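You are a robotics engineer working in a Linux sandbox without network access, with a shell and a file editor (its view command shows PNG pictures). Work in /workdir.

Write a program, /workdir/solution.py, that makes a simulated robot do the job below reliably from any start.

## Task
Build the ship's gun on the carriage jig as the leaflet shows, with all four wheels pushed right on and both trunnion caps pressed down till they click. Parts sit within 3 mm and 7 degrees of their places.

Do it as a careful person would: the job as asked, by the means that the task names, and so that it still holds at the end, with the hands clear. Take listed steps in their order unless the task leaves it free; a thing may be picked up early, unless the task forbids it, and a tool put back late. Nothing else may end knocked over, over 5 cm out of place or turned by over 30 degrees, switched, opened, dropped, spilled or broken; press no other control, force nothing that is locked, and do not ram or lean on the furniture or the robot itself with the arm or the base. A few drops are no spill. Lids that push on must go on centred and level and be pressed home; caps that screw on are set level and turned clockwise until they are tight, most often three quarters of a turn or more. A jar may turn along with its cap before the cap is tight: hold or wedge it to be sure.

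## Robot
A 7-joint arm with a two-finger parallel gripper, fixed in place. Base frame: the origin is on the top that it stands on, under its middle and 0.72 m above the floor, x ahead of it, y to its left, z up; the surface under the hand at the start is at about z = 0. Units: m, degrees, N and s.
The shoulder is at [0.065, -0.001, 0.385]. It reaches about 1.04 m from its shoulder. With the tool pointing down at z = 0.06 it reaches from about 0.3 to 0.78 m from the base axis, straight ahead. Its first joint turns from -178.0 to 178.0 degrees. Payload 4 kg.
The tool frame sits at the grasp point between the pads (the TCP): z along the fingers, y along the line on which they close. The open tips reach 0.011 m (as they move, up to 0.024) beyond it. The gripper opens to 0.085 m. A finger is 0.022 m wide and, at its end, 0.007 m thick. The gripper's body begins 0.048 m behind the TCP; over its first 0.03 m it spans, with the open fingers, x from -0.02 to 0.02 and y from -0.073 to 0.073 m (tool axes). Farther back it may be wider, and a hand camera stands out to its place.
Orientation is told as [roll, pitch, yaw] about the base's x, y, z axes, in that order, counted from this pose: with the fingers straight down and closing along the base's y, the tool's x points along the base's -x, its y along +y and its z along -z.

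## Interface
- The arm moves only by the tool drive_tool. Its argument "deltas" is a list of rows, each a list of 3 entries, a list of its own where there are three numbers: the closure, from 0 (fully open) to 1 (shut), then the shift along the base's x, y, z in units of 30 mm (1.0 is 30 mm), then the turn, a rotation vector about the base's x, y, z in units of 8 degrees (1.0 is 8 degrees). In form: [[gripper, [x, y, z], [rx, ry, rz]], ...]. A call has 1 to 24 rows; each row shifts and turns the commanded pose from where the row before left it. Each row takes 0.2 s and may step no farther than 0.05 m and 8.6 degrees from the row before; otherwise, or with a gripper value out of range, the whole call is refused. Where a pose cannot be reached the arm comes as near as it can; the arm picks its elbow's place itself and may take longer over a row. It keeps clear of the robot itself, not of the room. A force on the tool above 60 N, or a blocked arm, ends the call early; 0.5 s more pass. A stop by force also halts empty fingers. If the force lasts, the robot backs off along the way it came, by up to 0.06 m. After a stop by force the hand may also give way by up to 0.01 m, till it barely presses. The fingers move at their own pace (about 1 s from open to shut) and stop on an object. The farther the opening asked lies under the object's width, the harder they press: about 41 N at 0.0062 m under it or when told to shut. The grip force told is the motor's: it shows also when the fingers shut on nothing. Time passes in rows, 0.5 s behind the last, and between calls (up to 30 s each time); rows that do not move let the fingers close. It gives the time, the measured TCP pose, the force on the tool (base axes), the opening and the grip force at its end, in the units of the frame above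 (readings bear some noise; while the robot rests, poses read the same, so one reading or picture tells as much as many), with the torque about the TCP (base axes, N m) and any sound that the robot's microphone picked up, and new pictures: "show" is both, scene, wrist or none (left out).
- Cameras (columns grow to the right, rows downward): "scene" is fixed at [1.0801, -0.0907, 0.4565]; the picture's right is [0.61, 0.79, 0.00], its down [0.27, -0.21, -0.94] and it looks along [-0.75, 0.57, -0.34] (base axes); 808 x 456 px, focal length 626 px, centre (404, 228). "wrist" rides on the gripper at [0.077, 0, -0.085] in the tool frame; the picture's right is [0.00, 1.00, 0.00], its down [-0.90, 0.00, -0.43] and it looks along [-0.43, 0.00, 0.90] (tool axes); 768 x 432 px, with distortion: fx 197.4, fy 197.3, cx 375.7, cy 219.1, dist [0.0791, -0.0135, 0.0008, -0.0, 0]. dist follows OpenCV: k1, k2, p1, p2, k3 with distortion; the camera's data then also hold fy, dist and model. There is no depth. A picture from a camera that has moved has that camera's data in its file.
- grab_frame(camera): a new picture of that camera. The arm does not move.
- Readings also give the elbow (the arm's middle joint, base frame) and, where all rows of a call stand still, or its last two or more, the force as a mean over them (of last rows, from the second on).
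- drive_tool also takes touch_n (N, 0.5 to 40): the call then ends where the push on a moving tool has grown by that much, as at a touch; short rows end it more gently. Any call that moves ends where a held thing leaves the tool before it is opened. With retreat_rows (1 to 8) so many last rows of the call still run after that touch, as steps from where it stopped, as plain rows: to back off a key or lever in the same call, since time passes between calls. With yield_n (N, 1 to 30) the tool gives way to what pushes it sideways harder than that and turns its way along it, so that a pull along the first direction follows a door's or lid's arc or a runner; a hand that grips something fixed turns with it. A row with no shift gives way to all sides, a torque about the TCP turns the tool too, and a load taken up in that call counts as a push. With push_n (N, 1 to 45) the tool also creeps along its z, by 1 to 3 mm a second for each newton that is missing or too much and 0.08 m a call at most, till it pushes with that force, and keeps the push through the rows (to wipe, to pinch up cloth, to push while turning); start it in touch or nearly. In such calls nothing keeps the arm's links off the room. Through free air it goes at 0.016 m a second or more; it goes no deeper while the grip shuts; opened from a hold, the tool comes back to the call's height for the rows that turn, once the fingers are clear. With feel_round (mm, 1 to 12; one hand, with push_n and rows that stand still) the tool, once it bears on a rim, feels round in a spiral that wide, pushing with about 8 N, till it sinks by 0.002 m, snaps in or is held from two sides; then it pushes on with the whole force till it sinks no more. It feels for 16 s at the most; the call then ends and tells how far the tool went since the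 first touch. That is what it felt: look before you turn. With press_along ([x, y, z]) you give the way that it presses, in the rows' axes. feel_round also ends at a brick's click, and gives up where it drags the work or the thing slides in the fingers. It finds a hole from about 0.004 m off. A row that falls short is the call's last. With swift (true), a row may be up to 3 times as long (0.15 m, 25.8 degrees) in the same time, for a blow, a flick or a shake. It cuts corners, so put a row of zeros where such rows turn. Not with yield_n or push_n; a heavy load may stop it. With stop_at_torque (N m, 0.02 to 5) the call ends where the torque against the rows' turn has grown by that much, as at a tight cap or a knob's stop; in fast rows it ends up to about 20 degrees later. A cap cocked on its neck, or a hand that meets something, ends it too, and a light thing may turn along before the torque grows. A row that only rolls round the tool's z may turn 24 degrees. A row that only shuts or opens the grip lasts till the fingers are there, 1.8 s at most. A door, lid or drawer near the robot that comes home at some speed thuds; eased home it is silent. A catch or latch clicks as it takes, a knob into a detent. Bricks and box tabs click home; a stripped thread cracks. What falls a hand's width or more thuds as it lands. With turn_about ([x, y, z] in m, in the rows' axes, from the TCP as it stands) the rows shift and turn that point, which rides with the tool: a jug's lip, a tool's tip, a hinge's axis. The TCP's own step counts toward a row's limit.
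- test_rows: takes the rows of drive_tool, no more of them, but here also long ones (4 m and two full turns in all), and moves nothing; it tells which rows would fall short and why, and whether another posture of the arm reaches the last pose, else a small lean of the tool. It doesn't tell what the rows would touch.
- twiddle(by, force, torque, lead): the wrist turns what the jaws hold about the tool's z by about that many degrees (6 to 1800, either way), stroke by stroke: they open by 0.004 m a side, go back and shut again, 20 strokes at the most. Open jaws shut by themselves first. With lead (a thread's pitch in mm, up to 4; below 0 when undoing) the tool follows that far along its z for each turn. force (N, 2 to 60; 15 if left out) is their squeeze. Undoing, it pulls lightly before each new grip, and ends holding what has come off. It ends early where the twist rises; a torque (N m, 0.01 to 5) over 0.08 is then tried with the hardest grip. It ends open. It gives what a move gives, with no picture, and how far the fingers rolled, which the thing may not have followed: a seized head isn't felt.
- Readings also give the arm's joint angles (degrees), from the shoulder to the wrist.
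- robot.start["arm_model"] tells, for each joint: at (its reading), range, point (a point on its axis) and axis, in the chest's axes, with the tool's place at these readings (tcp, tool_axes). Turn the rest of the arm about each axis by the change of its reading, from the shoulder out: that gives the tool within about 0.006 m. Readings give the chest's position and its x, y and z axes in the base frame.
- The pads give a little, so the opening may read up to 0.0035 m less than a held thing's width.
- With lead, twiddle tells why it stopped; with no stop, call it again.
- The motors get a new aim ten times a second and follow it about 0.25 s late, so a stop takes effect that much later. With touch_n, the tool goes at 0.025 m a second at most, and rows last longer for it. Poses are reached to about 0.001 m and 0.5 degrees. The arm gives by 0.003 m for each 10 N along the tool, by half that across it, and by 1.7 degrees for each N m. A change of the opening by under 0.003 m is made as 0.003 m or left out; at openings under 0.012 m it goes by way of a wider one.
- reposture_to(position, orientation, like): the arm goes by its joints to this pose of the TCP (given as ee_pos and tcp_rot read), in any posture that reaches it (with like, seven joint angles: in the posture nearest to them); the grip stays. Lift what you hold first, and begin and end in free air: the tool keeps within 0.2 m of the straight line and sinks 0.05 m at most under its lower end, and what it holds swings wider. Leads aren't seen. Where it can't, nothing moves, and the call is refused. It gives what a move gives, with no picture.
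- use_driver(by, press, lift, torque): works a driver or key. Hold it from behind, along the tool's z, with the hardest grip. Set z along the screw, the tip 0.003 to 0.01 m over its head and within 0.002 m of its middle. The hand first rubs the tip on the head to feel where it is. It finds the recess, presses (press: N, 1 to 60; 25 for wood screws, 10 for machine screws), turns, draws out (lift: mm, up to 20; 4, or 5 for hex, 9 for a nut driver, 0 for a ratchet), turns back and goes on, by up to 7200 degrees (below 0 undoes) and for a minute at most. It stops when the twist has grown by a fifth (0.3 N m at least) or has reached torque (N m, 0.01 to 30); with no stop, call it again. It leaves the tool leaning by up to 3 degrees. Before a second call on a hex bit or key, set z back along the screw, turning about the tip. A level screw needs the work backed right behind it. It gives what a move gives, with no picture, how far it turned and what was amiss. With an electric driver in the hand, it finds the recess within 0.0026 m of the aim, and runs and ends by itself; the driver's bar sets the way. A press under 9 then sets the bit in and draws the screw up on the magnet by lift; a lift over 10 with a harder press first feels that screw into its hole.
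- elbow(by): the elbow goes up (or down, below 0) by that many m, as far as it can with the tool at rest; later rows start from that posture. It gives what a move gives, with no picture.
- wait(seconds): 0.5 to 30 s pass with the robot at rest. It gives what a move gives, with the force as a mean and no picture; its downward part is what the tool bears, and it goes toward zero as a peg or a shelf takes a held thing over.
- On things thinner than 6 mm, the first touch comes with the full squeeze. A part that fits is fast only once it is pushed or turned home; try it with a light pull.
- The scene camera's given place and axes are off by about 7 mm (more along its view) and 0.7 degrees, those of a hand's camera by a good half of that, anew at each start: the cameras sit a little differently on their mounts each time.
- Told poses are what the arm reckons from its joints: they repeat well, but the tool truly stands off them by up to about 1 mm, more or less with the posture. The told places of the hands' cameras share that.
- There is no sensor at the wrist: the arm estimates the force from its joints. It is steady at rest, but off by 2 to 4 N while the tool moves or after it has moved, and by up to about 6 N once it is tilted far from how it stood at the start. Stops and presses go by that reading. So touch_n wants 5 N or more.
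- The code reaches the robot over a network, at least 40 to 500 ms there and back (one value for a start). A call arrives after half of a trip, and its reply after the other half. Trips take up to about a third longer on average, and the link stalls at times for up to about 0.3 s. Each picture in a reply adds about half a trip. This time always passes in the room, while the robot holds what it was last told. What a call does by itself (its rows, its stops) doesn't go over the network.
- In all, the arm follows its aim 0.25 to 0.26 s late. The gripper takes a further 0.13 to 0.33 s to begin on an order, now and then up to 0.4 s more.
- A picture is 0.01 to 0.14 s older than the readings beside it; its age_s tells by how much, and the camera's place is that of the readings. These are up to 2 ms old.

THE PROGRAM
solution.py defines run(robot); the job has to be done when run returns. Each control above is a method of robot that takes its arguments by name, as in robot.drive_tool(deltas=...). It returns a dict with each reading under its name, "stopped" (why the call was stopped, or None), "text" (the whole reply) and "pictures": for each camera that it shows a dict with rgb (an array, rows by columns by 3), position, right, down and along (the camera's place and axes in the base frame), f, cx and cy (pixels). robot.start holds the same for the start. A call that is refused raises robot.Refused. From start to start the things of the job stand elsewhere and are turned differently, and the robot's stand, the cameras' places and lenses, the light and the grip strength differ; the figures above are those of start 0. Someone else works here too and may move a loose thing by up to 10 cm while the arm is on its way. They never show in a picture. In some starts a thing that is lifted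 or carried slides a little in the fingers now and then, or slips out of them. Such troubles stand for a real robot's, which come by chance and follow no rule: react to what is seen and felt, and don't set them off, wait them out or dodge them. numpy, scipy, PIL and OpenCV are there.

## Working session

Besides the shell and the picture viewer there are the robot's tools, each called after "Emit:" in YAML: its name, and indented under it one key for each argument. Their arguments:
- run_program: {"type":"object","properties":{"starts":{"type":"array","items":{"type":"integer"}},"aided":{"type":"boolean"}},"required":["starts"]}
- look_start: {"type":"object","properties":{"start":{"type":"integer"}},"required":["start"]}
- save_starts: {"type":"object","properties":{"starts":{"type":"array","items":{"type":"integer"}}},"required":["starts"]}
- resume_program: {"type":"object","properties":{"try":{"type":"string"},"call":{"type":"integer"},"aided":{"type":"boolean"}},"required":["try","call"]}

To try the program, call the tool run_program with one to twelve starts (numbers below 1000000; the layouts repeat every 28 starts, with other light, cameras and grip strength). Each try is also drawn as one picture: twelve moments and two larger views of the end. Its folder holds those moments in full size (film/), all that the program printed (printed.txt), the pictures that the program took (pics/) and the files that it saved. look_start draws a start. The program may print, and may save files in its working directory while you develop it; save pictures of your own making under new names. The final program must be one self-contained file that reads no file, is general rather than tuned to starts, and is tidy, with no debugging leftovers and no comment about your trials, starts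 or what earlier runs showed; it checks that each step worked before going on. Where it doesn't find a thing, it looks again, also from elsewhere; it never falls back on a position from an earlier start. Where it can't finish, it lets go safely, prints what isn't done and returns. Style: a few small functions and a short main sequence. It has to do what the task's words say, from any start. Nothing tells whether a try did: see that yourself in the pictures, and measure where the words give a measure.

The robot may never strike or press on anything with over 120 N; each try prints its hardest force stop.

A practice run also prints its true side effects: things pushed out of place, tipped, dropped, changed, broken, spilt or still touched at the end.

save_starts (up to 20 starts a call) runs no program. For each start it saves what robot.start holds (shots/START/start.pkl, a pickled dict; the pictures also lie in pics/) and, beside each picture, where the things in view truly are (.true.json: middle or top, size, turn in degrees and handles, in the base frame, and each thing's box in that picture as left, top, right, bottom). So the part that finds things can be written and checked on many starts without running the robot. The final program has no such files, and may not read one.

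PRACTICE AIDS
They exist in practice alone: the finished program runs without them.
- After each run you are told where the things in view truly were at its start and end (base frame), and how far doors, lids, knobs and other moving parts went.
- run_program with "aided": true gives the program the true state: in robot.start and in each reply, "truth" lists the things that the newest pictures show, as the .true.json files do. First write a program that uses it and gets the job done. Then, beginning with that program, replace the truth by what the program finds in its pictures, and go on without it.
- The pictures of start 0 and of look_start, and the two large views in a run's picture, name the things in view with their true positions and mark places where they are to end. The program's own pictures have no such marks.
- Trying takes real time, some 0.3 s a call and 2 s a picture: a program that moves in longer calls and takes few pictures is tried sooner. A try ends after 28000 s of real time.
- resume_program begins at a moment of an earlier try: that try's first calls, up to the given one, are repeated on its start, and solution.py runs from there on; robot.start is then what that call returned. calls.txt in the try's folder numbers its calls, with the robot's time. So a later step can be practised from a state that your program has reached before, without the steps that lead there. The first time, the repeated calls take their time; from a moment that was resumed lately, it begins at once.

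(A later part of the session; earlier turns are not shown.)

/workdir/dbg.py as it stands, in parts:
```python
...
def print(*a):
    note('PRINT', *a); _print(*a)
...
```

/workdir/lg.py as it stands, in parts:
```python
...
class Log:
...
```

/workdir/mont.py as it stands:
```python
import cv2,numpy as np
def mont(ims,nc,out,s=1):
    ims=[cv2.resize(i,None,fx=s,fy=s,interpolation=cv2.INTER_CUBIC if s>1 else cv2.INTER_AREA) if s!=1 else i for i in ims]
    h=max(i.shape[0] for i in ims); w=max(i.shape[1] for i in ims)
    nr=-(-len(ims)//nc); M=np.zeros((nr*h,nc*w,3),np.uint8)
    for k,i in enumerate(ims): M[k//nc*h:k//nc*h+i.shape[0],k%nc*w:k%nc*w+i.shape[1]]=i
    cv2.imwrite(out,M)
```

Emit:
run_program:
  starts: [28,32,34,35,36,39,40,41,44,46,48,49]
  aided: true

```text
start 28: the program ran to its end; ended at 737 s after 465 calls; force stops 0; side effects: none; picture: runs/028_start28/film.png
truly, at the start (base frame, m): axletree middle [0.356, 0.075, 0.019], turned -58.0 degrees; carriage cheek middle [0.28, 0.184, 0.036], turned 90.0 degrees; axletree middle [0.445, 0.237, 0.019], turned 39.0 degrees; carriage cheek middle [0.335, 0.184, 0.036], turned 90.0 degrees; carriage wheel middle [0.43, 0.54, 0.024], turned 90.0 degrees; carriage wheel middle [0.379, 0.625, 0.024], turned -86.0 degrees; carriage wheel middle [0.485, 0.54, 0.024], turned 90.0 degrees; carriage wheel middle [0.529, 0.627, 0.024], turned 49.0 degrees; quoin middle [0.474, 0.393, 0.021], turned -6.0 degrees; gun barrel middle [0.31, 0.623, 0.028], turned 90.0 degrees; trunnion cap middle [0.43, 0.675, 0.021], turned 90.0 degrees; trunnion cap middle [0.485, 0.675, 0.021], turned 90.0 degrees; gun carriage board middle [0.39, 0.4, 0.014], turned 90.0 degrees; carriage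 jig middle [0.355, 0.4, 0.027], turned 90.0 degrees
truly, at the end (base frame, m): axletree middle [0.355, 0.356, 0.044], turned -90.0 degrees; carriage cheek middle [0.335, 0.399, 0.071], turned 90.0 degrees; axletree middle [0.355, 0.444, 0.044], turned 90.0 degrees; carriage cheek middle [0.375, 0.399, 0.071], turned 90.0 degrees; carriage wheel middle [0.39, 0.356, 0.043], turned 90.0 degrees; carriage wheel middle [0.39, 0.444, 0.043], turned 90.0 degrees; carriage wheel middle [0.32, 0.444, 0.043], turned 90.0 degrees; carriage wheel middle [0.32, 0.356, 0.043], turned -90.0 degrees; quoin middle [0.355, 0.351, 0.06], turned 90.0 degrees; gun barrel middle [0.355, 0.43, 0.087], turned 90.0 degrees; trunnion cap middle [0.375, 0.436, 0.096], turned 90.0 degrees; trunnion cap middle [0.335, 0.436, 0.096], turned -90.0 degrees; carriage jig middle [0.355, 0.4, 0.027], turned 90.0 degrees; gun carriage board middle [0.39, 0.4, 0.014], turned 90.0 degrees; gun carriage leaflet middle [0.076, 0.475, 0.133], turned 99.0 degrees
the trunnion cap slipped out of the fingers
The gun is built.
real 919 cpu 121 calls 465 pics 142

start 32: the program ran to its end; ended at 653 s after 470 calls; force stops 0; side effects: none; picture: runs/028_start32/film.png
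truly, at the start (base frame, m): axletree middle [0.706, 0.497, 0.019], turned -80.0 degrees; carriage cheek middle [0.616, 0.33, 0.036], turned -180.0 degrees; axletree middle [0.586, 0.58, 0.019], turned -126.0 degrees; carriage cheek middle [0.616, 0.385, 0.036], turned -180.0 degrees; carriage wheel middle [0.237, 0.445, 0.024], turned -24.0 degrees; carriage wheel middle [0.198, 0.48, 0.024], turned 180.0 degrees; carriage wheel middle [0.239, 0.64, 0.005], turned 164.0 degrees; carriage wheel middle [0.198, 0.535, 0.024], turned 180.0 degrees; quoin middle [0.399, 0.584, 0.021], turned -142.0 degrees; gun barrel middle [0.176, 0.36, 0.028], turned -180.0 degrees; trunnion cap middle [0.125, 0.48, 0.021], turned 180.0 degrees; trunnion cap middle [0.125, 0.535, 0.021], turned 180.0 degrees; carriage jig middle [0.4, 0.405, 0.027], turned 180.0 degrees; gun carriage board middle [0.4, 0.44, 0.014], turned 180.0 degrees; gun carriage leaflet middle [0.501, 0.138, 0.133], turned -176.0 degrees
truly, at the end (base frame, m): axletree middle [0.356, 0.405, 0.044], turned 180.0 degrees; carriage cheek middle [0.402, 0.425, 0.071], turned -180.0 degrees; axletree middle [0.444, 0.405, 0.044], turned 180.0 degrees; carriage cheek middle [0.402, 0.385, 0.071], turned 180.0 degrees; carriage wheel middle [0.356, 0.441, 0.043], turned 0.0 degrees; carriage wheel middle [0.444, 0.44, 0.043], turned 180.0 degrees; carriage wheel middle [0.444, 0.37, 0.043], turned 180.0 degrees; carriage wheel middle [0.356, 0.369, 0.043], turned 180.0 degrees; quoin middle [0.449, 0.406, 0.06], turned -180.0 degrees; gun barrel middle [0.371, 0.405, 0.087], turned 180.0 degrees; trunnion cap middle [0.365, 0.426, 0.096], turned 180.0 degrees; trunnion cap middle [0.365, 0.384, 0.096], turned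 180.0 degrees; carriage jig middle [0.4, 0.405, 0.027], turned -180.0 degrees; gun carriage board middle [0.4, 0.44, 0.014], turned -180.0 degrees; gun carriage leaflet middle [0.501, 0.138, 0.133], turned -176.0 degrees
The gun is built.
real 879 cpu 115 calls 470 pics 139

start 34: the program ran to its end; ended at 750 s after 526 calls; force stops 0; side effects: none; picture: runs/028_start34/film.png
truly, at the start (base frame, m): axletree middle [0.342, 0.311, 0.019], turned 31.0 degrees; carriage cheek middle [0.13, 0.234, 0.036], turned 90.0 degrees; axletree middle [0.225, 0.281, 0.019], turned 177.0 degrees; carriage cheek middle [0.185, 0.234, 0.036], turned 90.0 degrees; carriage wheel middle [0.28, 0.59, 0.024], turned 90.0 degrees; carriage wheel middle [0.28, 0.652, 0.024], turned 90.0 degrees; carriage wheel middle [0.335, 0.59, 0.024], turned 90.0 degrees; carriage wheel middle [0.335, 0.652, 0.024], turned 90.0 degrees; quoin middle [0.426, 0.361, 0.012], turned 38.0 degrees; gun barrel middle [0.16, 0.673, 0.028], turned 90.0 degrees; trunnion cap middle [0.28, 0.725, 0.021], turned 90.0 degrees; trunnion cap middle [0.335, 0.725, 0.021], turned 90.0 degrees; carriage jig middle [0.205, 0.45, 0.027], turned 90.0 degrees; gun carriage board middle [0.24, 0.45, 0.014], turned 90.0 degrees; gun carriage leaflet middle [-0.081, 0.559, 0.133], turned 86.0 degrees
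truly, at the end (base frame, m): axletree middle [0.205, 0.494, 0.044], turned -90.0 degrees; carriage cheek middle [0.225, 0.45, 0.071], turned 90.0 degrees; axletree middle [0.205, 0.406, 0.044], turned 90.0 degrees; carriage cheek middle [0.185, 0.449, 0.071], turned 90.0 degrees; carriage wheel middle [0.24, 0.406, 0.044], turned 90.0 degrees; carriage wheel middle [0.17, 0.494, 0.044], turned 90.0 degrees; carriage wheel middle [0.24, 0.494, 0.044], turned 90.0 degrees; carriage wheel middle [0.17, 0.406, 0.043], turned 90.0 degrees; quoin middle [0.205, 0.401, 0.06], turned 90.0 degrees; gun barrel middle [0.205, 0.48, 0.087], turned 91.0 degrees; trunnion cap middle [0.225, 0.487, 0.096], turned -90.0 degrees; trunnion cap middle [0.185, 0.486, 0.096], turned -91.0 degrees; carriage jig middle [0.205, 0.45, 0.027], turned 90.0 degrees; gun carriage board middle [0.24, 0.45, 0.014], turned 90.0 degrees; gun carriage leaflet middle [-0.081, 0.559, 0.133], turned 86.0 degrees
the rear axletree is not in its place
The gun is built.
real 961 cpu 122 calls 526 pics 151

start 35: the program ran to its end; ended at 688 s after 465 calls; force stops 0; side effects: none; picture: runs/028_start35/film.png
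truly, at the start (base frame, m): axletree middle [0.362, 0.24, 0.019], turned 67.0 degrees; carriage cheek middle [0.18, 0.234, 0.036], turned 90.0 degrees; axletree middle [0.274, 0.154, 0.019], turned 172.0 degrees; carriage cheek middle [0.235, 0.234, 0.036], turned 90.0 degrees; carriage wheel middle [0.33, 0.59, 0.024], turned 90.0 degrees; carriage wheel middle [0.275, 0.686, 0.024], turned -108.0 degrees; carriage wheel middle [0.385, 0.59, 0.024], turned 90.0 degrees; carriage wheel middle [0.416, 0.66, 0.024], turned 86.0 degrees; quoin middle [0.445, 0.241, 0.021], turned -147.0 degrees; gun barrel middle [0.21, 0.673, 0.028], turned 90.0 degrees; trunnion cap middle [0.385, 0.725, 0.021], turned 90.0 degrees
truly, at the end (base frame, m): axletree middle [0.255, 0.494, 0.044], turned 90.0 degrees; carriage cheek middle [0.275, 0.449, 0.071], turned 90.0 degrees; axletree middle [0.255, 0.406, 0.044], turned 90.0 degrees; carriage cheek middle [0.235, 0.449, 0.071], turned 90.0 degrees; carriage wheel middle [0.29, 0.494, 0.043], turned 90.0 degrees; carriage wheel middle [0.22, 0.494, 0.043], turned 90.0 degrees; carriage wheel middle [0.29, 0.406, 0.044], turned -90.0 degrees; carriage wheel middle [0.22, 0.406, 0.043], turned 90.0 degrees; quoin middle [0.255, 0.4, 0.06], turned 90.0 degrees; gun barrel middle [0.255, 0.48, 0.087], turned 91.0 degrees; trunnion cap middle [0.275, 0.486, 0.096], turned 91.0 degrees; trunnion cap middle [0.235, 0.486, 0.096], turned -91.0 degrees; carriage jig middle [0.255, 0.45, 0.027], turned 90.0 degrees; gun carriage board middle [0.29, 0.45, 0.014], turned 90.0 degrees; gun carriage leaflet middle [-0.033, 0.433, 0.133], turned 91.0 degrees
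The gun is built.
real 886 cpu 111 calls 465 pics 135

start 36: the program ran to its end; ended at 1252 s after 560 calls; force stops 0; side effects: none; picture: runs/028_start36/film.png
truly, at the start (base frame, m): axletree middle [0.416, 0.312, 0.007], turned -173.0 degrees; carriage cheek middle [0.13, 0.234, 0.036], turned 90.0 degrees; axletree middle [0.202, 0.111, 0.019], turned 107.0 degrees; carriage cheek middle [0.185, 0.234, 0.036], turned 90.0 degrees; carriage wheel middle [0.28, 0.59, 0.024], turned 90.0 degrees; carriage wheel middle [0.247, 0.71, 0.024], turned -148.0 degrees; carriage wheel middle [0.396, 0.608, 0.024], turned 111.0 degrees; carriage wheel middle [0.335, 0.652, 0.024], turned 90.0 degrees; quoin middle [0.33, 0.355, 0.021], turned 93.0 degrees; gun barrel middle [0.16, 0.674, 0.028], turned 90.0 degrees; trunnion cap middle [0.28, 0.725, 0.021], turned 90.0 degrees; trunnion cap middle [0.335, 0.725, 0.021], turned 90.0 degrees; gun carriage leaflet middle [-0.057, 0.527, 0.133], turned 92.0 degrees; carriage jig middle [0.205, 0.45, 0.027], turned 90.0 degrees; gun carriage board middle [0.24, 0.45, 0.014], turned 90.0 degrees
truly, at the end (base frame, m): axletree middle [0.205, 0.406, 0.044], turned 90.0 degrees; carriage cheek middle [0.225, 0.449, 0.071], turned 90.0 degrees; axletree middle [0.205, 0.494, 0.044], turned 90.0 degrees; carriage cheek middle [0.185, 0.449, 0.071], turned 90.0 degrees; carriage wheel middle [0.24, 0.494, 0.044], turned 90.0 degrees; carriage wheel middle [0.17, 0.406, 0.044], turned -90.0 degrees; carriage wheel middle [0.24, 0.406, 0.044], turned -90.0 degrees; quoin middle [0.33, 0.355, 0.021], turned 93.0 degrees; gun barrel middle [0.16, 0.674, 0.028], turned 90.0 degrees; trunnion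 cap middle [0.28, 0.725, 0.021], turned 90.0 degrees; trunnion cap middle [0.335, 0.725, 0.021], turned 90.0 degrees; carriage jig middle [0.205, 0.45, 0.027], turned 90.0 degrees; gun carriage board middle [0.24, 0.45, 0.014], turned 90.0 degrees; gun carriage leaflet middle [-0.057, 0.527, 0.133], turned 92.0 degrees
the arm was stopped on its way
the arm was stopped on its way
the arm was stopped on its way
the arm was stopped on its way
the arm was stopped on its way
the arm was stopped on its way
the arm was stopped on its way
the arm was stopped on its way
the arm was stopped on its way
the arm was stopped on its way
the arm was stopped on its way
the arm was stopped on its way
the arm was stopped on its way
Stopped: the quoin could not be fitted. Not fitted: quoin, barrel, left trunnion cap, right trunnion cap
real 1135 cpu 183 calls 560 pics 212

start 39: the program ran to its end; ended at 1020 s after 671 calls; force stops 0; side effects: none; picture: runs/028_start39/film.png
truly, at the start (base frame, m): axletree middle [0.522, 0.159, 0.007], turned 98.0 degrees; carriage cheek middle [0.23, 0.184, 0.036], turned 90.0 degrees; axletree middle [0.397, 0.398, 0.019], turned -153.0 degrees; carriage cheek middle [0.285, 0.184, 0.036], turned 90.0 degrees; carriage wheel middle [0.34, 0.546, 0.024], turned 160.0 degrees; carriage wheel middle [0.353, 0.649, 0.024], turned 101.0 degrees; carriage wheel middle [0.435, 0.54, 0.024], turned 90.0 degrees; carriage wheel middle [0.464, 0.616, 0.024], turned -76.0 degrees; quoin middle [0.47, 0.326, 0.021], turned -169.0 degrees; gun barrel middle [0.26, 0.624, 0.028], turned 90.0 degrees; trunnion cap middle [0.38, 0.675, 0.021], turned 90.0 degrees; trunnion cap middle [0.435, 0.675, 0.021], turned 90.0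 degrees
truly, at the end (base frame, m): axletree middle [0.305, 0.356, 0.044], turned -90.0 degrees; carriage cheek middle [0.325, 0.399, 0.071], turned 90.0 degrees; axletree middle [0.305, 0.444, 0.044], turned 90.0 degrees; carriage cheek middle [0.285, 0.399, 0.071], turned 90.0 degrees; carriage wheel middle [0.34, 0.356, 0.044], turned 90.0 degrees; carriage wheel middle [0.34, 0.444, 0.043], turned -90.0 degrees; carriage wheel middle [0.27, 0.356, 0.044], turned 89.0 degrees; carriage wheel middle [0.27, 0.444, 0.043], turned -90.0 degrees; quoin middle [0.305, 0.351, 0.06], turned 90.0 degrees; gun barrel middle [0.304, 0.429, 0.087], turned 90.0 degrees; trunnion cap middle [0.285, 0.436, 0.096], turned -90.0 degrees; trunnion cap middle [0.326, 0.436, 0.096], turned 90.0 degrees; carriage jig middle [0.305, 0.4, 0.027], turned 90.0 degrees; gun carriage board middle [0.34, 0.4, 0.014], turned 90.0 degrees; gun carriage leaflet middle [0.029, 0.491, 0.133], turned 82.0 degrees
the barrel is not in its place
the barrel slipped out of the fingers
the trunnion cap slipped out of the fingers
the trunnion cap is not where it was
the trunnion cap is not where it was
The gun is built.
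real 1163 cpu 178 calls 671 pics 222

start 40: the program ran to its end; ended at 745 s after 448 calls; force stops 0; side effects: none; picture: runs/028_start40/film.png
truly, at the start (base frame, m): axletree middle [0.728, 0.385, 0.019], turned 6.0 degrees; carriage cheek middle [0.616, 0.33, 0.036], turned 180.0 degrees; axletree middle [0.734, 0.572, 0.017], turned 130.0 degrees; carriage cheek middle [0.616, 0.385, 0.036], turned 180.0 degrees; carriage wheel middle [0.26, 0.48, 0.024], turned 180.0 degrees; carriage wheel middle [0.198, 0.48, 0.024], turned 180.0 degrees; carriage wheel middle [0.26, 0.535, 0.024], turned 180.0 degrees; carriage wheel middle [0.198, 0.535, 0.024], turned 180.0 degrees; quoin middle [0.446, 0.494, 0.021], turned -86.0 degrees; gun barrel middle [0.203, 0.294, 0.022], turned 7.0 degrees; trunnion cap middle [0.125, 0.48, 0.021], turned 180.0 degrees; trunnion cap middle [0.125, 0.535, 0.021], turned 180.0 degrees; gun carriage leaflet middle [0.391, 0.117, 0.133], turned -175.0 degrees; carriage jig middle [0.4, 0.405, 0.027], turned 180.0 degrees; gun carriage board middle [0.4, 0.44, 0.014], turned 180.0 degrees
truly, at the end (base frame, m): axletree middle [0.356, 0.405, 0.044], turned -180.0 degrees; carriage cheek middle [0.402, 0.426, 0.071], turned 180.0 degrees; axletree middle [0.444, 0.405, 0.044], turned -180.0 degrees; carriage cheek middle [0.402, 0.385, 0.071], turned 180.0 degrees; carriage wheel middle [0.444, 0.441, 0.043], turned -180.0 degrees; carriage wheel middle [0.356, 0.44, 0.043], turned -180.0 degrees; carriage wheel middle [0.356, 0.37, 0.043], turned -180.0 degrees; carriage wheel middle [0.444, 0.37, 0.043], turned -180.0 degrees; quoin middle [0.449, 0.405, 0.06], turned 180.0 degrees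; gun barrel middle [0.371, 0.405, 0.087], turned -180.0 degrees; trunnion cap middle [0.365, 0.426, 0.096], turned 180.0 degrees; trunnion cap middle [0.365, 0.385, 0.096], turned 180.0 degrees; carriage jig middle [0.4, 0.405, 0.027], turned -180.0 degrees; gun carriage board middle [0.4, 0.44, 0.014], turned -180.0 degrees; gun carriage leaflet middle [0.391, 0.117, 0.133], turned -175.0 degrees
The gun is built.
real 923 cpu 116 calls 448 pics 135

start 41: the program ran to its end; ended at 844 s after 566 calls; force stops 0; side effects: none; picture: runs/028_start41/film.png
truly, at the start (base frame, m): axletree middle [0.435, 0.406, 0.019], turned 77.0 degrees; carriage cheek middle [0.18, 0.234, 0.036], turned 90.0 degrees; axletree middle [0.432, 0.24, 0.019], turned 166.0 degrees; carriage cheek middle [0.235, 0.234, 0.036], turned 90.0 degrees; carriage wheel middle [0.297, 0.595, 0.024], turned 144.0 degrees; carriage wheel middle [0.276, 0.682, 0.024], turned 174.0 degrees; carriage wheel middle [0.452, 0.599, 0.024], turned 158.0 degrees; carriage wheel middle [0.405, 0.685, 0.024], turned -10.0 degrees; quoin middle [0.313, 0.303, 0.021], turned 137.0 degrees; gun barrel middle [0.16, 0.681, 0.022], turned -101.0 degrees; trunnion cap middle [0.33, 0.725, 0.021], turned 90.0 degrees; trunnion cap middle [0.385, 0.725, 0.021], turned 90.0 degrees; gun carriage leaflet middle [-0.017, 0.476, 0.133], turned 88.0 degrees; carriage jig middle [0.255, 0.45, 0.027], turned 90.0 degrees; gun carriage board middle [0.29, 0.45, 0.014], turned 90.0 degrees
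truly, at the end (base frame, m): axletree middle [0.255, 0.406, 0.044], turned 90.0 degrees; carriage cheek middle [0.276, 0.449, 0.071], turned 90.0 degrees; axletree middle [0.255, 0.494, 0.044], turned 90.0 degrees; carriage cheek middle [0.236, 0.449, 0.071], turned 90.0 degrees; carriage wheel middle [0.291, 0.406, 0.044], turned 90.0 degrees; carriage wheel middle [0.29, 0.494, 0.044], turned -90.0 degrees; carriage wheel middle [0.22, 0.494, 0.044], turned 90.0 degrees; carriage wheel middle [0.22, 0.406, 0.043], turned -90.0 degrees; quoin middle [0.255, 0.4, 0.06], turned 90.0 degrees; gun barrel middle [0.255, 0.48, 0.087], turned 90.0 degrees; trunnion cap middle [0.275, 0.486, 0.096], turned 90.0 degrees; trunnion cap middle [0.235, 0.486, 0.096], turned -90.0 degrees; carriage jig middle [0.255, 0.45, 0.027], turned 90.0 degrees; gun carriage board middle [0.29, 0.45, 0.014], turned 90.0 degrees; gun carriage leaflet middle [-0.017, 0.476, 0.133], turned 88.0 degrees
the barrel is not in its place
The gun is built.
real 1047 cpu 133 calls 566 pics 170

start 44: the program ran to its end; ended at 623 s after 428 calls; force stops 0; side effects: none; picture: runs/028_start44/film.png
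truly, at the start (base frame, m): axletree middle [0.332, 0.386, 0.019], turned -7.0 degrees; carriage cheek middle [0.18, 0.184, 0.036], turned 90.0 degrees; axletree middle [0.393, 0.066, 0.017], turned 15.0 degrees; carriage cheek middle [0.235, 0.184, 0.036], turned 90.0 degrees; carriage wheel middle [0.286, 0.566, 0.024], turned -7.0 degrees; carriage wheel middle [0.287, 0.66, 0.024], turned 170.0 degrees; carriage wheel middle [0.425, 0.564, 0.024], turned -54.0 degrees; carriage wheel middle [0.385, 0.602, 0.024], turned 90.0 degrees; quoin middle [0.39, 0.299, 0.021], turned -27.0 degrees; gun barrel middle [0.21, 0.624, 0.028], turned 90.0 degrees; trunnion cap middle [0.33, 0.675, 0.021], turned 90.0 degrees; trunnion cap middle [0.385, 0.675, 0.021], turned 90.0 degrees; carriage jig middle [0.255, 0.4, 0.027], turned 90.0 degrees; gun carriage board middle [0.29, 0.4, 0.014], turned 90.0 degrees; gun carriage leaflet middle [-0.028, 0.464, 0.133], turned 101.0 degrees
truly, at the end (base frame, m): axletree middle [0.255, 0.444, 0.044], turned -90.0 degrees; carriage cheek middle [0.275, 0.399, 0.071], turned 90.0 degrees; axletree middle [0.255, 0.356, 0.044], turned -90.0 degrees; carriage cheek middle [0.235, 0.399, 0.071], turned 90.0 degrees; carriage wheel middle [0.29, 0.444, 0.044], turned -90.0 degrees; carriage wheel middle [0.22, 0.444, 0.044], turned 90.0 degrees; carriage wheel middle [0.22, 0.356, 0.043], turned 90.0 degrees; carriage wheel middle [0.29, 0.356, 0.044], turned -90.0 degrees; quoin middle [0.255, 0.352, 0.06], turned 90.0 degrees; gun barrel middle [0.256, 0.43, 0.087], turned 90.0 degrees; trunnion cap middle [0.235, 0.436, 0.096], turned 90.0 degrees; trunnion cap middle [0.275, 0.436, 0.096], turned -90.0 degrees; carriage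 jig middle [0.255, 0.4, 0.027], turned 90.0 degrees; gun carriage board middle [0.29, 0.4, 0.014], turned 90.0 degrees; gun carriage leaflet middle [-0.028, 0.464, 0.133], turned 101.0 degrees
The gun is built.
real 839 cpu 106 calls 428 pics 128

start 46: the program ran to its end; ended at 656 s after 447 calls; force stops 0; side effects: none; picture: runs/028_start46/film.png
truly, at the start (base frame, m): axletree middle [0.112, -0.234, 0.019], turned 11.0 degrees; carriage cheek middle [0.234, -0.13, 0.036], turned 0.0 degrees; axletree middle [0.191, -0.3, 0.019], turned -105.0 degrees; carriage cheek middle [0.234, -0.185, 0.036], turned 0.0 degrees; carriage wheel middle [0.598, -0.235, 0.024], turned -30.0 degrees; carriage wheel middle [0.652, -0.28, 0.024], turned 0.0 degrees; carriage wheel middle [0.59, -0.335, 0.024], turned 0.0 degrees; carriage wheel middle [0.652, -0.335, 0.024], turned 0.0 degrees; quoin middle [0.346, -0.231, 0.021], turned 97.0 degrees; gun barrel middle [0.662, -0.16, 0.023], turned -174.0 degrees; trunnion cap middle [0.725, -0.281, 0.021], turned 0.0 degrees; trunnion cap middle [0.725, -0.336, 0.021], turned 0.0 degrees; gun carriage leaflet middle [0.543, 0.071, 0.133], turned 8.0 degrees; carriage jig middle [0.45, -0.205, 0.027], turned 0.0 degrees; gun carriage board middle [0.45, -0.24, 0.014], turned 0.0 degrees
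truly, at the end (base frame, m): axletree middle [0.406, -0.205, 0.044], turned 0.0 degrees; carriage cheek middle [0.449, -0.225, 0.071], turned 0.0 degrees; axletree middle [0.494, -0.205, 0.044], turned -180.0 degrees; carriage cheek middle [0.449, -0.185, 0.071], turned 0.0 degrees; carriage wheel middle [0.494, -0.24, 0.043], turned 0.0 degrees; carriage wheel middle [0.494, -0.17, 0.043], turned 0.0 degrees; carriage wheel middle [0.406, -0.24, 0.044], turned 0.0 degrees; carriage wheel middle [0.406, -0.17, 0.043], turned -180.0 degrees; quoin middle [0.401, -0.205, 0.06], turned 0.0 degrees; gun barrel middle [0.48, -0.205, 0.087], turned 0.0 degrees; trunnion cap middle [0.486, -0.185, 0.096], turned -1.0 degrees; trunnion cap middle [0.486, -0.225, 0.096], turned -179.0 degrees; carriage jig middle [0.45, -0.205, 0.027], turned 0.0 degrees; gun carriage board middle [0.45, -0.24, 0.014], turned 0.0 degrees; gun carriage leaflet middle [0.543, 0.071, 0.133], turned 8.0 degrees
The gun is built.
real 874 cpu 110 calls 447 pics 132

start 48: the program ran to its end; ended at 750 s after 473 calls; force stops 0; side effects: none; picture: runs/028_start48/film.png
truly, at the start (base frame, m): axletree middle [0.307, 0.118, 0.019], turned -83.0 degrees; carriage cheek middle [0.18, 0.184, 0.036], turned 90.0 degrees; axletree middle [0.474, 0.35, 0.007], turned -6.0 degrees; carriage cheek middle [0.235, 0.184, 0.036], turned 90.0 degrees; carriage wheel middle [0.276, 0.565, 0.024], turned 17.0 degrees; carriage wheel middle [0.289, 0.644, 0.024], turned -109.0 degrees; carriage wheel middle [0.439, 0.568, 0.024], turned 61.0 degrees; carriage wheel middle [0.431, 0.637, 0.024], turned -49.0 degrees; quoin middle [0.361, 0.369, 0.021], turned -64.0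 degrees; gun barrel middle [0.21, 0.623, 0.028], turned 90.0 degrees; trunnion cap middle [0.33, 0.675, 0.021], turned 90.0 degrees; trunnion cap middle [0.385, 0.675, 0.021], turned 90.0 degrees; carriage jig middle [0.255, 0.4, 0.027], turned 90.0 degrees; gun carriage board middle [0.29, 0.4, 0.014], turned 90.0 degrees; gun carriage leaflet middle [-0.044, 0.437, 0.133], turned 93.0 degrees
truly, at the end (base frame, m): axletree middle [0.255, 0.444, 0.044], turned -90.0 degrees; carriage cheek middle [0.275, 0.399, 0.071], turned 90.0 degrees; axletree middle [0.255, 0.356, 0.044], turned -90.0 degrees; carriage cheek middle [0.235, 0.399, 0.071], turned 90.0 degrees; carriage wheel middle [0.22, 0.444, 0.043], turned -90.0 degrees; carriage wheel middle [0.29, 0.356, 0.044], turned -90.0 degrees; carriage wheel middle [0.291, 0.444, 0.043], turned 90.0 degrees; carriage wheel middle [0.22, 0.356, 0.043], turned -90.0 degrees; quoin middle [0.255, 0.351, 0.06], turned 90.0 degrees; gun barrel middle [0.256, 0.43, 0.087], turned 90.0 degrees; trunnion cap middle [0.235, 0.436, 0.096], turned 90.0 degrees; trunnion cap middle [0.275, 0.436, 0.096], turned -89.0 degrees; carriage jig middle [0.255, 0.4, 0.027], turned 90.0 degrees; gun carriage board middle [0.29, 0.4, 0.014], turned 90.0 degrees; gun carriage leaflet middle [-0.044, 0.437, 0.133], turned 93.0 degrees
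The gun is built.
real 912 cpu 116 calls 473 pics 142

start 49: the program ran to its end; ended at 918 s after 506 calls; force stops 0; side effects: none; picture: runs/028_start49/film.png
truly, at the start (base frame, m): axletree middle [0.419, 0.405, 0.015], turned 141.0 degrees; carriage cheek middle [0.13, 0.234, 0.036], turned 90.0 degrees; axletree middle [0.259, 0.273, 0.019], turned -152.0 degrees; carriage cheek middle [0.185, 0.234, 0.036], turned 90.0 degrees; carriage wheel middle [0.28, 0.59, 0.024], turned 90.0 degrees; carriage wheel middle [0.227, 0.679, 0.024], turned -156.0 degrees; carriage wheel middle [0.335, 0.59, 0.024], turned 90.0 degrees; carriage wheel middle [0.335, 0.652, 0.024], turned 90.0 degrees; quoin middle [0.352, 0.157, 0.021], turned -86.0 degrees; gun barrel middle [0.092, 0.536, 0.022], turned 98.0 degrees; trunnion cap middle [0.28, 0.725, 0.021], turned 90.0 degrees; trunnion cap middle [0.335, 0.725, 0.021], turned 90.0 degrees; gun carriage leaflet middle [-0.091, 0.456, 0.133], turned 97.0 degrees; carriage jig middle [0.205, 0.45, 0.027], turned 90.0 degrees; gun carriage board middle [0.24, 0.45, 0.014], turned 90.0 degrees
truly, at the end (base frame, m): axletree middle [0.205, 0.406, 0.044], turned 90.0 degrees; carriage cheek middle [0.225, 0.449, 0.071], turned 90.0 degrees; axletree middle [0.205, 0.494, 0.044], turned 90.0 degrees; carriage cheek middle [0.185, 0.449, 0.071], turned 90.0 degrees; carriage wheel middle [0.24, 0.494, 0.043], turned 90.0 degrees; carriage wheel middle [0.17, 0.494, 0.043], turned 90.0 degrees; carriage wheel middle [0.24, 0.406, 0.044], turned -89.0 degrees; carriage wheel middle [0.17, 0.406, 0.043], turned 90.0 degrees; quoin middle [0.205, 0.401, 0.06], turned 90.0 degrees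; gun barrel middle [0.205, 0.48, 0.087], turned 90.0 degrees; trunnion cap middle [0.225, 0.486, 0.096], turned 91.0 degrees; trunnion cap middle [0.184, 0.486, 0.096], turned 89.0 degrees; carriage jig middle [0.205, 0.45, 0.027], turned 90.0 degrees; gun carriage board middle [0.24, 0.45, 0.014], turned 90.0 degrees; gun carriage leaflet middle [-0.091, 0.456, 0.133], turned 97.0 degrees
the trunnion cap slipped out of the fingers
the trunnion cap is not where it was
The gun is built.
real 1041 cpu 128 calls 506 pics 152
```

```bash
cd /workdir; grep -v "seated 0.00" runs/028_start36/x_notes.txt | awk '/plan rear left wheel/{f=1} f' | head -40 | cut -c1-330
```

```text
412 p156 plan rear left wheel 2.62 [  0.0  -6.0 -16.0   0.0   0.0 -90.0] 45 45
424 p160 picked wheel [ 0.4  0.0 -0.5 -0.1 -0.0  0.1] 32.00 21.00
427 p161   slid [ 0.1 -0.1  0.4 -0.0  0.2 -0.0] 0.55 wide [ 0.8 -0.0 -0.5 -0.0 -0.1 -0.1] 0.56 TRUE [ -0.0   0.1   0.0 -15.0]
427 p161   stays [ 0.1 -0.0  0.1] 0.47
429 p162   slid [ 0.1 -0.0  0.1 -0.0  0.4 -0.1] 0.49 wide [ 0.7 -0.1 -0.8 -0.0  0.2 -0.1] 0.50 TRUE [ -0.1   0.5  -0.4 -15.0]
429 p162   stays [ 0.1 -0.1  0.1] 0.50
432 p163   jig [ 0.1 -0.3  0.4] 0.54 1
432 p163   at [ 0.4 -0.0 -0.2] [-3.1 -2.9 -0.2]
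438 p164 !! [0.2196, 0.3959, 0.1149] [1.2, -3.0, 0.2] None [69.5, 41.3, 2.5, 110.2, 176.4, -28.8, 174.7]  can: row 7 (row 7: joint 5, 7 at its end (1 is at the shoulder); short by 0.002 m and 5.0 degrees)

438 p164 PRINT the arm was stopped on its way
449 p168 !! [0.2573, 0.4318, 0.1601] [0.5, -1.8, 1.1] None [65.9, 46.5, 2.9, 85.8, 175.8, -59.8, 175.0]  can: row 10 (row 10: joint 5, 7 at its end (1 is at the shoulder); short by 0.004 m and 4.0 degrees
449 p168 PRINT the arm was stopped on its way
459 p172 !! [0.2588, 0.4323, 0.1587] [1.0, -1.7, 0.4] None [64.4, 46.7, 1.8, 85.7, 175.4, -59.5, 175.3]  can: row 10 (row 10: joint 5, 7 at its end (1 is at the shoulder); short by 0.003 m and 4.0 degrees
459 p172 PRINT the arm was stopped on its way
469 p176 !! [0.2558, 0.4326, 0.1566] [1.3, -3.0, 1.0] None [65.7, 46.7, 2.7, 86.1, 175.2, -59.0, 175.5]  can: row 10 (row 10: joint 5, 7 at its end (1 is at the shoulder); short by 0.004 m and 4.0 degrees
469 p176 PRINT the arm was stopped on its way
479 p180 !! [0.2591, 0.4306, 0.1573] [1.4, -1.8, -0.7] None [65.0, 46.9, 2.5, 85.7, 175.2, -59.7, 175.6]  can: row 10 (row 10: joint 5, 7 at its end (1 is at the shoulder); short by 0.003 m and 4.0 degrees
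479 p180 PRINT the arm was stopped on its way
489 p184 !! [0.2571, 0.4309, 0.1589] [0.6, -1.7, 0.8] None [64.8, 46.5, 2.0, 86.2, 175.4, -59.2, 175.4]  can: row 10 (row 10: joint 5, 7 at its end (1 is at the shoulder); short by 0.003 m and 4.0 degrees
489 p184 PRINT the arm was stopped on its way
499 p188 !! [0.2563, 0.4321, 0.1578] [0.1, -1.2, 0.2] None [65.5, 46.8, 2.7, 85.6, 175.1, -59.8, 175.6]  can: row 10 (row 10: joint 5, 7 at its end (1 is at the shoulder); short by 0.004 m and 4.0 degrees
499 p188 PRINT the arm was stopped on its way
509 p192 !! [0.2563, 0.4306, 0.1586] [0.1, -2.8, 1.3] None [65.5, 46.4, 2.5, 86.4, 175.5, -59.0, 175.3]  can: row 10 (row 10: joint 5, 7 at its end (1 is at the shoulder); short by 0.003 m and 4.0 degrees
509 p192 PRINT the arm was stopped on its way
519 p196 !! [0.2574, 0.4309, 0.1579] [1.3, -2.6, 0.4] None [64.6, 46.7, 1.6, 85.8, 175.9, -59.5, 174.8]  can: row 10 (row 10: joint 5, 7 at its end (1 is at the shoulder); short by 0.003 m and 4.0 degrees
519 p196 PRINT the arm was stopped on its way
529 p200 !! [0.2567, 0.4328, 0.1586] [1.0, -2.3, 0.9] None [64.8, 46.5, 2.0, 86.1, 175.1, -59.1, 175.5]  can: row 10 (row 10: joint 5, 7 at its end (1 is at the shoulder); short by 0.003 m and 4.0 degrees
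529 p200 PRINT the arm was stopped on its way
539 p204 !! [0.2579, 0.4311, 0.158] [0.1, -1.2, -0.6] None [65.1, 46.9, 2.4, 85.6, 175.2, -59.8, 175.6]  can: row 10 (row 10: joint 5, 7 at its end (1 is at the shoulder); short by 0.003 m and 4.0 degrees
539 p204 PRINT the arm was stopped on its way
549 p208 !! [0.258, 0.4335, 0.1594] [1.2, -3.1, -0.1] None [65.6, 46.7, 2.6, 85.4, 175.6, -59.8, 175.0]  can: row 10 (row 10: joint 5, 7 at its end (1 is at the shoulder); short by 0.004 m and 4.0 degrees
549 p208 PRINT the arm was stopped on its way
559 p212 !! [0.2594, 0.4327, 0.1583] [0.1, -2.2, -0.1] None [64.5, 46.8, 2.0, 85.5, 175.2, -59.6, 175.7]  can: row 10 (row 10: joint 5, 7 at its end (1 is at the shoulder); short by 0.003 m and 5.0 degrees
559 p212 PRINT the arm was stopped on its way
559 p212 PRINT Stopped: the quoin could not be fitted. Not fitted: quoin, barrel, left trunnion cap, right trunnion cap
560 p212 PRINT real 1135 cpu 183 calls 560 pics 212
```

```bash
cd /workdir; for s in 34 39 41; do echo == $s; grep -v "seated 0.00" runs/028_start$s/x_notes.txt | grep -B14 -A3 "not in its place" | uniq | cut -c1-200; done
```

```text
== 34
 47 p16    at [ 0.4  0.2 -1.3] [-0.7 -0.7  7.1]
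 53 p18    jig [-0.1 -0.2 -0.0] 0.68 1
 53 p18    check front axletree [ 0.4 -0.0 -0.6 -0.3 -0.1  0.0] apart 0.97 seated 0.51 free 0.62
 53 p18  plan rear axletree 0.99 [  0.0   0.0 -37.4   0.0   0.0 -90.0] 28 28
 66 p22  picked axletree [-0.5 -0.7  0.1 -0.2  0.1  0.0] 14.10 18.20
 69 p23    slid [-0.3  0.3  0.7 -0.1 -0.4  0.0] 0.55 wide [-0.6  0.4  1.3 -0.0 -0.8 -0.1] 0.55 TRUE [-0.1  0.8 -0.0 -0.2]
 69 p23    stays [ 0.3  0.4 -0.6] 0.51
 71 p24    slid [-0.1  0.1  0.1  0.1 -0.1 -0.0] 0.49 wide [-0.3  0.1  0.5  0.2 -0.4 -0.0] 0.49 TRUE [ 1.0  0.3 -1.1 -0.3]
 71 p24    stays [ 0.3  0.2 -0.4] 0.51
 79 p24    at [ 0.5 -1.6  1.1] [ 0.9 -0.9  9.8]
 85 p26    jig [ 0.3  0.0 -0.0] 0.65 1
 85 p26    check rear axletree [-0.3 -1.1  0.9  4.0  0.2 -0.1] apart 4.54 seated 0.30 free 0.65
 85 p26  PRINT the rear axletree is not in its place
105 p35    jig [-0.1  0.1 -0.0] 0.58 1
105 p35    check front axletree [ 0.3 -0.1 -0.5 -0.4 -0.9 -0.0] apart 0.90 seated 0.56 free 0.60
105 p35  ['jig', 'cheek', 'cheek', 'barrel', 'quoin', 'trunnion cap', 'trunnion cap', 'axletree', 'axletree*', 'wheel', 'wheel', 'wheel', 'wheel']
== 39
293 p92    at [ 0.7 -0.1  0.1] [-1.5 -0.8  7.5]
301 p94    jig [ 0.2 -0.1 -0.1] 0.71 1
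301 p94    check quoin [ 0.3 -0.1 -0.3 -0.3 -0.4 -0.2] apart 0.61 seated 0.74 free 0.79
301 p94  plan barrel 0.31 [ 59.5   0.0 -15.4   0.0   0.0 180.0] 40.50 40.50
315 p98  picked barrel [ 0.0  0.5 -0.3  0.1  0.2  0.1] 27.30 33.50
318 p99    slid [-0.2 -0.1  0.1  0.0 -0.2 -0.4] 0.49 wide [-0.5 -0.1  0.3  0.2 -0.2 -0.5] 0.52 TRUE [ 0.3 -0.2 -0.1  4.8]
318 p99    stays [-0.2 -0.2  0.0] 0.64
320 p100   slid [-0.2  0.1  1.0  0.0  2.1 -0.2] 0.50 wide [-0.1 -0.1 -0.5  0.1  0.4 -0.0] 0.44 TRUE [ 0.1 -0.7  0.3  4.7]
320 p100   stays [-0.2 -0.1  0.0] 0.59
324 p100   at [ 0.7 -0.0 -1.2] [ 0.0 -2.2  2.5]
330 p102   jig [ 0.2 -0.1  0.1] 0.68 1
330 p102   check barrel [ 0.8  1.2  0.2 -3.1 -0.3  0.4] apart 2.57 seated 0.16 free 0.45
330 p102 PRINT the barrel is not in its place
351 p112   jig [-0.0  0.1 -0.0] 0.66 1
351 p112   check rear left wheel [-0.0 -0.1  0.1  0.1  0.0 -0.1] apart 0.19 seated 0.66 free 0.68
351 p112   check front left wheel [ 0.6 -0.3  0.2 -0.6  0.0  0.2] apart 0.84 seated 0.64 free 0.76
== 41
266 p85    at [ 0.0 -0.6  0.3] [ 0.5 -2.6  7.0]
272 p87    jig [-0.0 -0.1 -0.1] 0.69 1
272 p87    check quoin [-0.1 -0.6  0.3  0.2 -0.1  0.4] apart 0.90 seated 0.51 free 0.74
272 p87  plan barrel 9.06 [ 51.9   0.0 -17.8  35.9   0.0 176.4] 32.50 40.50
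287 p91  picked barrel [ 0.5  0.1  0.3 -0.1 -0.0  0.0] 27.10 37.10
291 p92    slid [ 0.2  0.2  0.4  0.0 -0.3  0.1] 0.26 wide [-1.5  1.3 10.4  0.4 -7.7  1.0] 0.35 TRUE [ 4.3  1.3 11.4 12.6]
291 p92    stays [0.1 0.1 0.0] 0.66
293 p93    slid [ 0.1  0.1  0.2  0.0 -0.2  0.1] 0.22 wide [-0.4  1.4 11.1  0.3 -9.1  1.0] 0.34 TRUE [ 4.0  1.5 10.8 11.6]
293 p93    stays [0.0 0.0 0.1] 0.58
296 p93    at [-0.5  0.3 -0.1] [ 0.4 -1.5  6.3]
302 p95    jig [-0.2  0.2 -0.0] 0.60 1
302 p95    check barrel [ 0.1 -1.7  0.3  1.4 -0.5 -0.2] apart 2.53 seated 0.17 free 0.45
302 p95  PRINT the barrel is not in its place
323 p105   jig [-0.1 -0.0  0.2] 0.60 1
323 p105   check front left wheel [ 0.2 -0.1 -0.5 -0.5  0.0 -0.3] apart 0.61 seated 0.67 free 0.81
323 p105   check rear left wheel [-0.0  0.3 -0.4 -0.4  0.0 -0.1] apart 0.60 seated 0.66 free 0.71
```

```bash
cd /workdir; export OMP_NUM_THREADS=1 OPENBLAS_NUM_THREADS=1; python3 - <<'E'
from lg import *
L=Log('028_start36')
J=[q for q in L.quiet if q[1]=='joints']
prev=None
for i,q in enumerate(J):
    if abs(q[2][4])>60 and (prev is None or abs(prev[2][4])<=60):
        for r in J[max(0,i-4):i+4]: print(r[0],r[2],r[3])
        print()
    prev=q
import glob
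for d in sorted(glob.glob('runs/02[58]_*')):
    L=Log(d[5:]); J=np.array([q[2] for q in L.quiet if q[1]=='joints'])
    F=[float(l.split()[-1]) for l in open(d+'/x_notes.txt') if ' picked ' in l]
    print(d[5:],'j3',abs(J[:,2]).max(),'j5',abs(J[:,4]).max(),'j6',J[:,5].min(),J[:,5].max(),'j7',abs(J[:,6]).max(),'grip',min(F),max(F))
E
grep -v "seated 0.00" runs/028_start36/x_notes.txt | grep -E "plan|regrip|PRINT|drag|hunt" | head -20 | cut -c1-150
```

```text
76 [73.0, 56.8, 2.1, 71.9, -3.3, 51.5, -69.9] [0.2398, 0.5694, 0.1087]
78 [43.7, 34.5, -1.9, 140.9, 2.0, 5.0, -47.6] [0.2394, 0.1893, 0.1091]
80 [41.3, 49.9, -17.4, 100.0, -5.2, 44.0, -50.2] [0.2391, 0.3794, 0.1085]
82 [48.8, 50.6, -24.4, 98.7, 31.3, 53.5, -0.8] [0.2697, 0.349, 0.1091]
84 [15.7, 39.6, -29.2, 135.1, 66.5, 20.9, 45.9] [0.2962, 0.1741, 0.1086]
86 [48.4, 67.8, -46.4, 65.6, 49.1, 65.1, 84.0] [0.2991, 0.5695, 0.1088]
88 [21.8, 48.6, -38.0, 116.7, 41.2, 22.1, 33.1] [0.2846, 0.3528, 0.109]
90 [11.7, 61.3, -54.4, 104.7, 42.7, 42.4, 66.7] [0.2951, 0.3637, 0.1089]

99 [74.0, 78.4, -5.8, 21.1, 5.1, 81.2, -46.5] [0.2423, 0.6949, 0.1095]
101 [62.3, 60.9, -16.3, 67.9, 20.3, 69.5, 7.3] [0.2679, 0.4888, 0.109]
103 [44.4, 50.3, -29.2, 102.3, 41.2, 23.6, -8.9] [0.2684, 0.4892, 0.1092]
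105 [57.4, 76.2, -48.7, 41.2, 49.8, 75.9, 91.2] [0.2975, 0.6452, 0.1088]
107 [23.0, 53.0, -48.6, 113.8, 61.9, 43.6, 69.2] [0.298, 0.3301, 0.1078]
109 [34.7, 74.4, -58.1, 64.2, 40.5, 71.5, 96.9] [0.2976, 0.5201, 0.1084]
111 [35.8, 51.6, -50.9, 106.0, 53.8, 50.3, 65.1] [0.2329, 0.4049, 0.1412]
113 [44.0, 58.5, -51.3, 88.2, 52.1, 59.3, 69.2] [0.2321, 0.4958, 0.1408]

127 [49.5, 76.6, -49.3, 45.9, 51.9, 73.0, 94.6] [0.3635, 0.6051, 0.0896]
129 [60.2, 85.7, -41.5, 12.2, 42.3, 86.2, 51.1] [0.3876, 0.6471, 0.0891]
131 [64.6, 80.6, -36.8, 25.8, 35.9, 79.3, -50.8] [0.2856, 0.6748, 0.0902]
133 [54.6, 69.9, -34.4, 54.6, 34.4, 63.8, -85.2] [0.3048, 0.6058, 0.0906]
135 [-1.2, 63.5, -57.6, 110.4, 72.7, 53.8, 53.3] [0.4144, 0.2311, 0.0826]
137 [8.9, 70.3, -62.1, 93.9, 71.2, 62.9, 85.8] [0.4406, 0.3313, 0.0827]
139 [26.0, 52.7, -29.8, 102.4, 39.4, 36.3, -79.6] [0.3807, 0.3314, 0.0829]
141 [17.0, 48.5, -27.7, 114.3, 43.7, 28.6, -77.0] [0.3802, 0.2409, 0.0828]

145 [14.6, 21.3, -29.6, 141.4, 25.6, 21.6, -97.0] [0.2414, 0.1535, 0.1789]
147 [51.5, 50.9, -35.0, 81.3, 30.3, 57.2, -93.6] [0.2374, 0.5197, 0.1795]
149 [18.1, 47.3, -47.5, 106.1, 19.1, 51.3, -72.6] [0.2382, 0.3287, 0.1793]
151 [25.8, 52.7, -59.2, 104.9, 48.8, 72.1, -17.5] [0.2681, 0.2992, 0.179]
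153 [2.4, 45.0, -65.7, 128.8, 66.9, 34.9, -25.0] [0.2681, 0.2982, 0.1792]
155 [-21.6, 50.9, -80.3, 136.0, 66.5, 58.3, 45.5] [0.2945, 0.1239, 0.1793]
157 [36.9, 68.1, -70.2, 75.1, 64.2, 79.0, 73.9] [0.2983, 0.5188, 0.1785]
159 [-3.0, 66.9, -79.6, 109.2, 54.5, 62.1, 54.5] [0.2946, 0.3137, 0.1786]

168 [68.6, 72.0, -31.1, 27.7, 28.2, 83.8, -83.1] [0.239, 0.682, 0.1783]
170 [46.7, 65.0, -42.9, 57.4, 18.8, 73.8, -78.1] [0.2389, 0.5694, 0.1775]
172 [56.4, 69.0, -48.4, 48.1, 44.9, 93.7, -2.1] [0.2689, 0.5407, 0.1783]
174 [35.7, 56.8, -56.1, 89.4, 55.7, 49.4, -18.0] [0.2692, 0.5402, 0.1779]
176 [63.1, 78.1, -62.1, 22.4, 60.9, 91.8, 66.6] [0.2945, 0.6684, 0.1776]
178 [19.3, 61.1, -73.0, 103.1, 65.1, 69.9, 65.7] [0.2978, 0.3807, 0.177]
180 [40.3, 77.9, -75.3, 48.1, 52.7, 89.0, 93.2] [0.2975, 0.5697, 0.1777]
182 [13.0, 58.5, -47.0, 110.3, 64.3, 44.5, -11.9] [0.3667, 0.2828, 0.0748]

174 [35.7, 56.8, -56.1, 89.4, 55.7, 49.4, -18.0] [0.2692, 0.5402, 0.1779]
176 [63.1, 78.1, -62.1, 22.4, 60.9, 91.8, 66.6] [0.2945, 0.6684, 0.1776]
178 [19.3, 61.1, -73.0, 103.1, 65.1, 69.9, 65.7] [0.2978, 0.3807, 0.177]
180 [40.3, 77.9, -75.3, 48.1, 52.7, 89.0, 93.2] [0.2975, 0.5697, 0.1777]
182 [13.0, 58.5, -47.0, 110.3, 64.3, 44.5, -11.9] [0.3667, 0.2828, 0.0748]
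184 [7.6, 63.4, -49.1, 96.0, 60.0, 52.5, 4.7] [0.4565, 0.2807, 0.0747]
186 [31.7, 45.6, -20.1, 137.5, 35.2, 17.1, -97.1] [0.1812, 0.1619, 0.0797]
188 [-0.8, 52.0, -39.3, 137.8, 65.7, 36.1, -20.3] [0.2373, 0.0719, 0.0817]

180 [40.3, 77.9, -75.3, 48.1, 52.7, 89.0, 93.2] [0.2975, 0.5697, 0.1777]
182 [13.0, 58.5, -47.0, 110.3, 64.3, 44.5, -11.9] [0.3667, 0.2828, 0.0748]
184 [7.6, 63.4, -49.1, 96.0, 60.0, 52.5, 4.7] [0.4565, 0.2807, 0.0747]
186 [31.7, 45.6, -20.1, 137.5, 35.2, 17.1, -97.1] [0.1812, 0.1619, 0.0797]
188 [-0.8, 52.0, -39.3, 137.8, 65.7, 36.1, -20.3] [0.2373, 0.0719, 0.0817]
190 [-0.8, 51.9, -39.3, 137.8, 65.7, 36.1, -20.4] [0.2374, 0.072, 0.0818]
191 [9.0, 48.2, -28.4, 138.3, 50.4, 21.1, -66.3] [0.2132, 0.1151, 0.0797]
193 [13.4, 50.4, -22.4, 139.1, 54.5, 15.7, -69.5] [0.2088, 0.1137, 0.0621]

421 [73.2, 75.4, -23.4, 45.5, 41.2, 56.2, 22.5] [0.2367, 0.7102, 0.0533]
422 [73.3, 77.0, -23.1, 44.0, 41.3, 55.8, 22.9] [0.2398, 0.713, 0.0405]
423 [73.3, 77.0, -23.2, 44.0, 41.3, 55.8, 22.9] [0.2397, 0.7129, 0.0405]
425 [73.1, 75.1, -23.5, 44.6, 40.8, 57.1, 23.3] [0.2399, 0.7123, 0.0605]
426 [56.3, 52.3, -30.2, 128.2, 120.2, 22.8, -12.9] [0.1296, 0.4027, 0.06]
428 [54.9, 51.8, -28.9, 127.6, 120.2, 20.9, -10.8] [0.1438, 0.4026, 0.0611]
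430 [54.5, 52.0, -29.4, 127.8, 121.0, 21.8, -11.3] [0.1462, 0.4024, 0.0607]
431 [52.5, 51.6, -27.8, 126.9, 121.1, 19.2, -8.6] [0.1632, 0.4022, 0.0605]

025_start1 j3 51.5 j5 52.5 j6 -5.3 81.1 j7 138.5 grip 43.2 44.1
025_start10 j3 44.6 j5 56.6 j6 -14.1 82.5 j7 133.2 grip 29.2 30.5
025_start14 j3 65.8 j5 64.0 j6 -44.5 79.2 j7 131.1 grip 32.6 33.6
025_start15 j3 66.1 j5 86.7 j6 16.0 76.3 j7 136.0 grip 29.3 30.2
025_start17 j3 52.3 j5 62.5 j6 8.4 95.7 j7 130.6 grip 36.5 38.2
025_start19 j3 49.8 j5 60.4 j6 -71.4 79.9 j7 112.8 grip 29.5 30.2
025_start2 j3 52.2 j5 52.6 j6 -59.6 102.9 j7 115.8 grip 25.9 27.5
025_start3 j3 50.5 j5 75.1 j6 -15.4 83.2 j7 115.1 grip 42.2 43.5
025_start5 j3 55.4 j5 81.7 j6 -8.5 81.4 j7 114.2 grip 29.3 30.3
025_start9 j3 56.1 j5 60.9 j6 -35.7 85.4 j7 130.9 grip 37.0 38.4
028_start28 j3 74.8 j5 75.1 j6 -1.5 88.2 j7 145.8 grip 17.8 24.7
028_start32 j3 53.1 j5 41.5 j6 -29.0 86.2 j7 133.3 grip 18.1 30.6
028_start34 j3 45.3 j5 64.4 j6 -11.7 83.0 j7 121.9 grip 16.2 21.7
028_start35 j3 63.5 j5 66.6 j6 -15.3 84.6 j7 157.2 grip 17.8 27.8
028_start36 j3 80.3 j5 176.6 j6 -72.7 98.4 j7 175.7 grip 15.6 21.0
028_start39 j3 81.9 j5 121.0 j6 -16.1 99.2 j7 156.7 grip 20.7 36.6
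028_start40 j3 47.2 j5 53.5 j6 -24.9 90.4 j7 139.5 grip 15.4 27.5
028_start41 j3 56.7 j5 74.8 j6 -15.9 83.4 j7 126.4 grip 17.1 37.2
028_start44 j3 44.1 j5 63.1 j6 -24.8 81.0 j7 112.1 grip 18.7 33.7
028_start46 j3 73.5 j5 118.0 j6 0.6 81.6 j7 143.8 grip 20.2 33.9
028_start48 j3 48.5 j5 64.0 j6 -26.4 99.3 j7 127.4 grip 16.6 22.5
028_start49 j3 43.8 j5 83.2 j6 -11.4 79.9 j7 116.0 grip 18.0 34.1
 57 p27    hunt axletree [406.0 335.4  23.1] [0.58, 0.6]
 65 p31    hunt axletree [335.4 651.1  22.6] [0.07, 0.11]
 73 p35    hunt axletree [410.3 284.4  15.0] [0.21, 0.65]
126 p61    hunt axletree [407.0 335.1  20.5] [0.62, 0.56]
134 p65    hunt axletree [336.0 650.8  20.2] [0.07, 0.11]
142 p69    hunt axletree [412.4 285.7  12.9] [0.22, 0.61]
181 p88  plan front axletree 0.50 [  0.0   0.0 -37.4   0.0   0.0 -90.0] 28 28
185 p90  replan
185 p90  plan front axletree 3.42 [ -0.0   5.3 -39.7  11.8 -11.8  89.4] 28 28
213 p98  regrip axletree 12.50 [-17.3   0.0 -27.3   0.0  45.0   0.0] 74 74
236 p105 plan rear axletree 0.72 [  0.0   0.0 -35.7   0.0   0.0 -90.0] 28 28
264 p113 plan left cheek 0.16 [-14.0   0.0 -42.9   0.0   0.0 180.0] 23 23
293 p121 plan right cheek 0.40 [-14.5   0.0 -42.9  12.6   0.0 179.6] 23 23
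321 p129 plan front right wheel 2.55 [ -0.0   9.1 -17.2   7.9  -7.9  89.8] 45 45
352 p138 plan rear right wheel 2.31 [ -0.0   9.1 -17.2   7.9  -7.9  89.8] 45 45
380 p147 plan front left wheel 1.83 [ -0.0   8.7 -14.7   7.9   7.9 -89.8] 45 45
412 p156 plan rear left wheel 2.62 [  0.0  -6.0 -16.0   0.0   0.0 -90.0] 45 45
438 p164 PRINT the arm was stopped on its way
449 p168 PRINT the arm was stopped on its way
459 p172 PRINT the arm was stopped on its way
```

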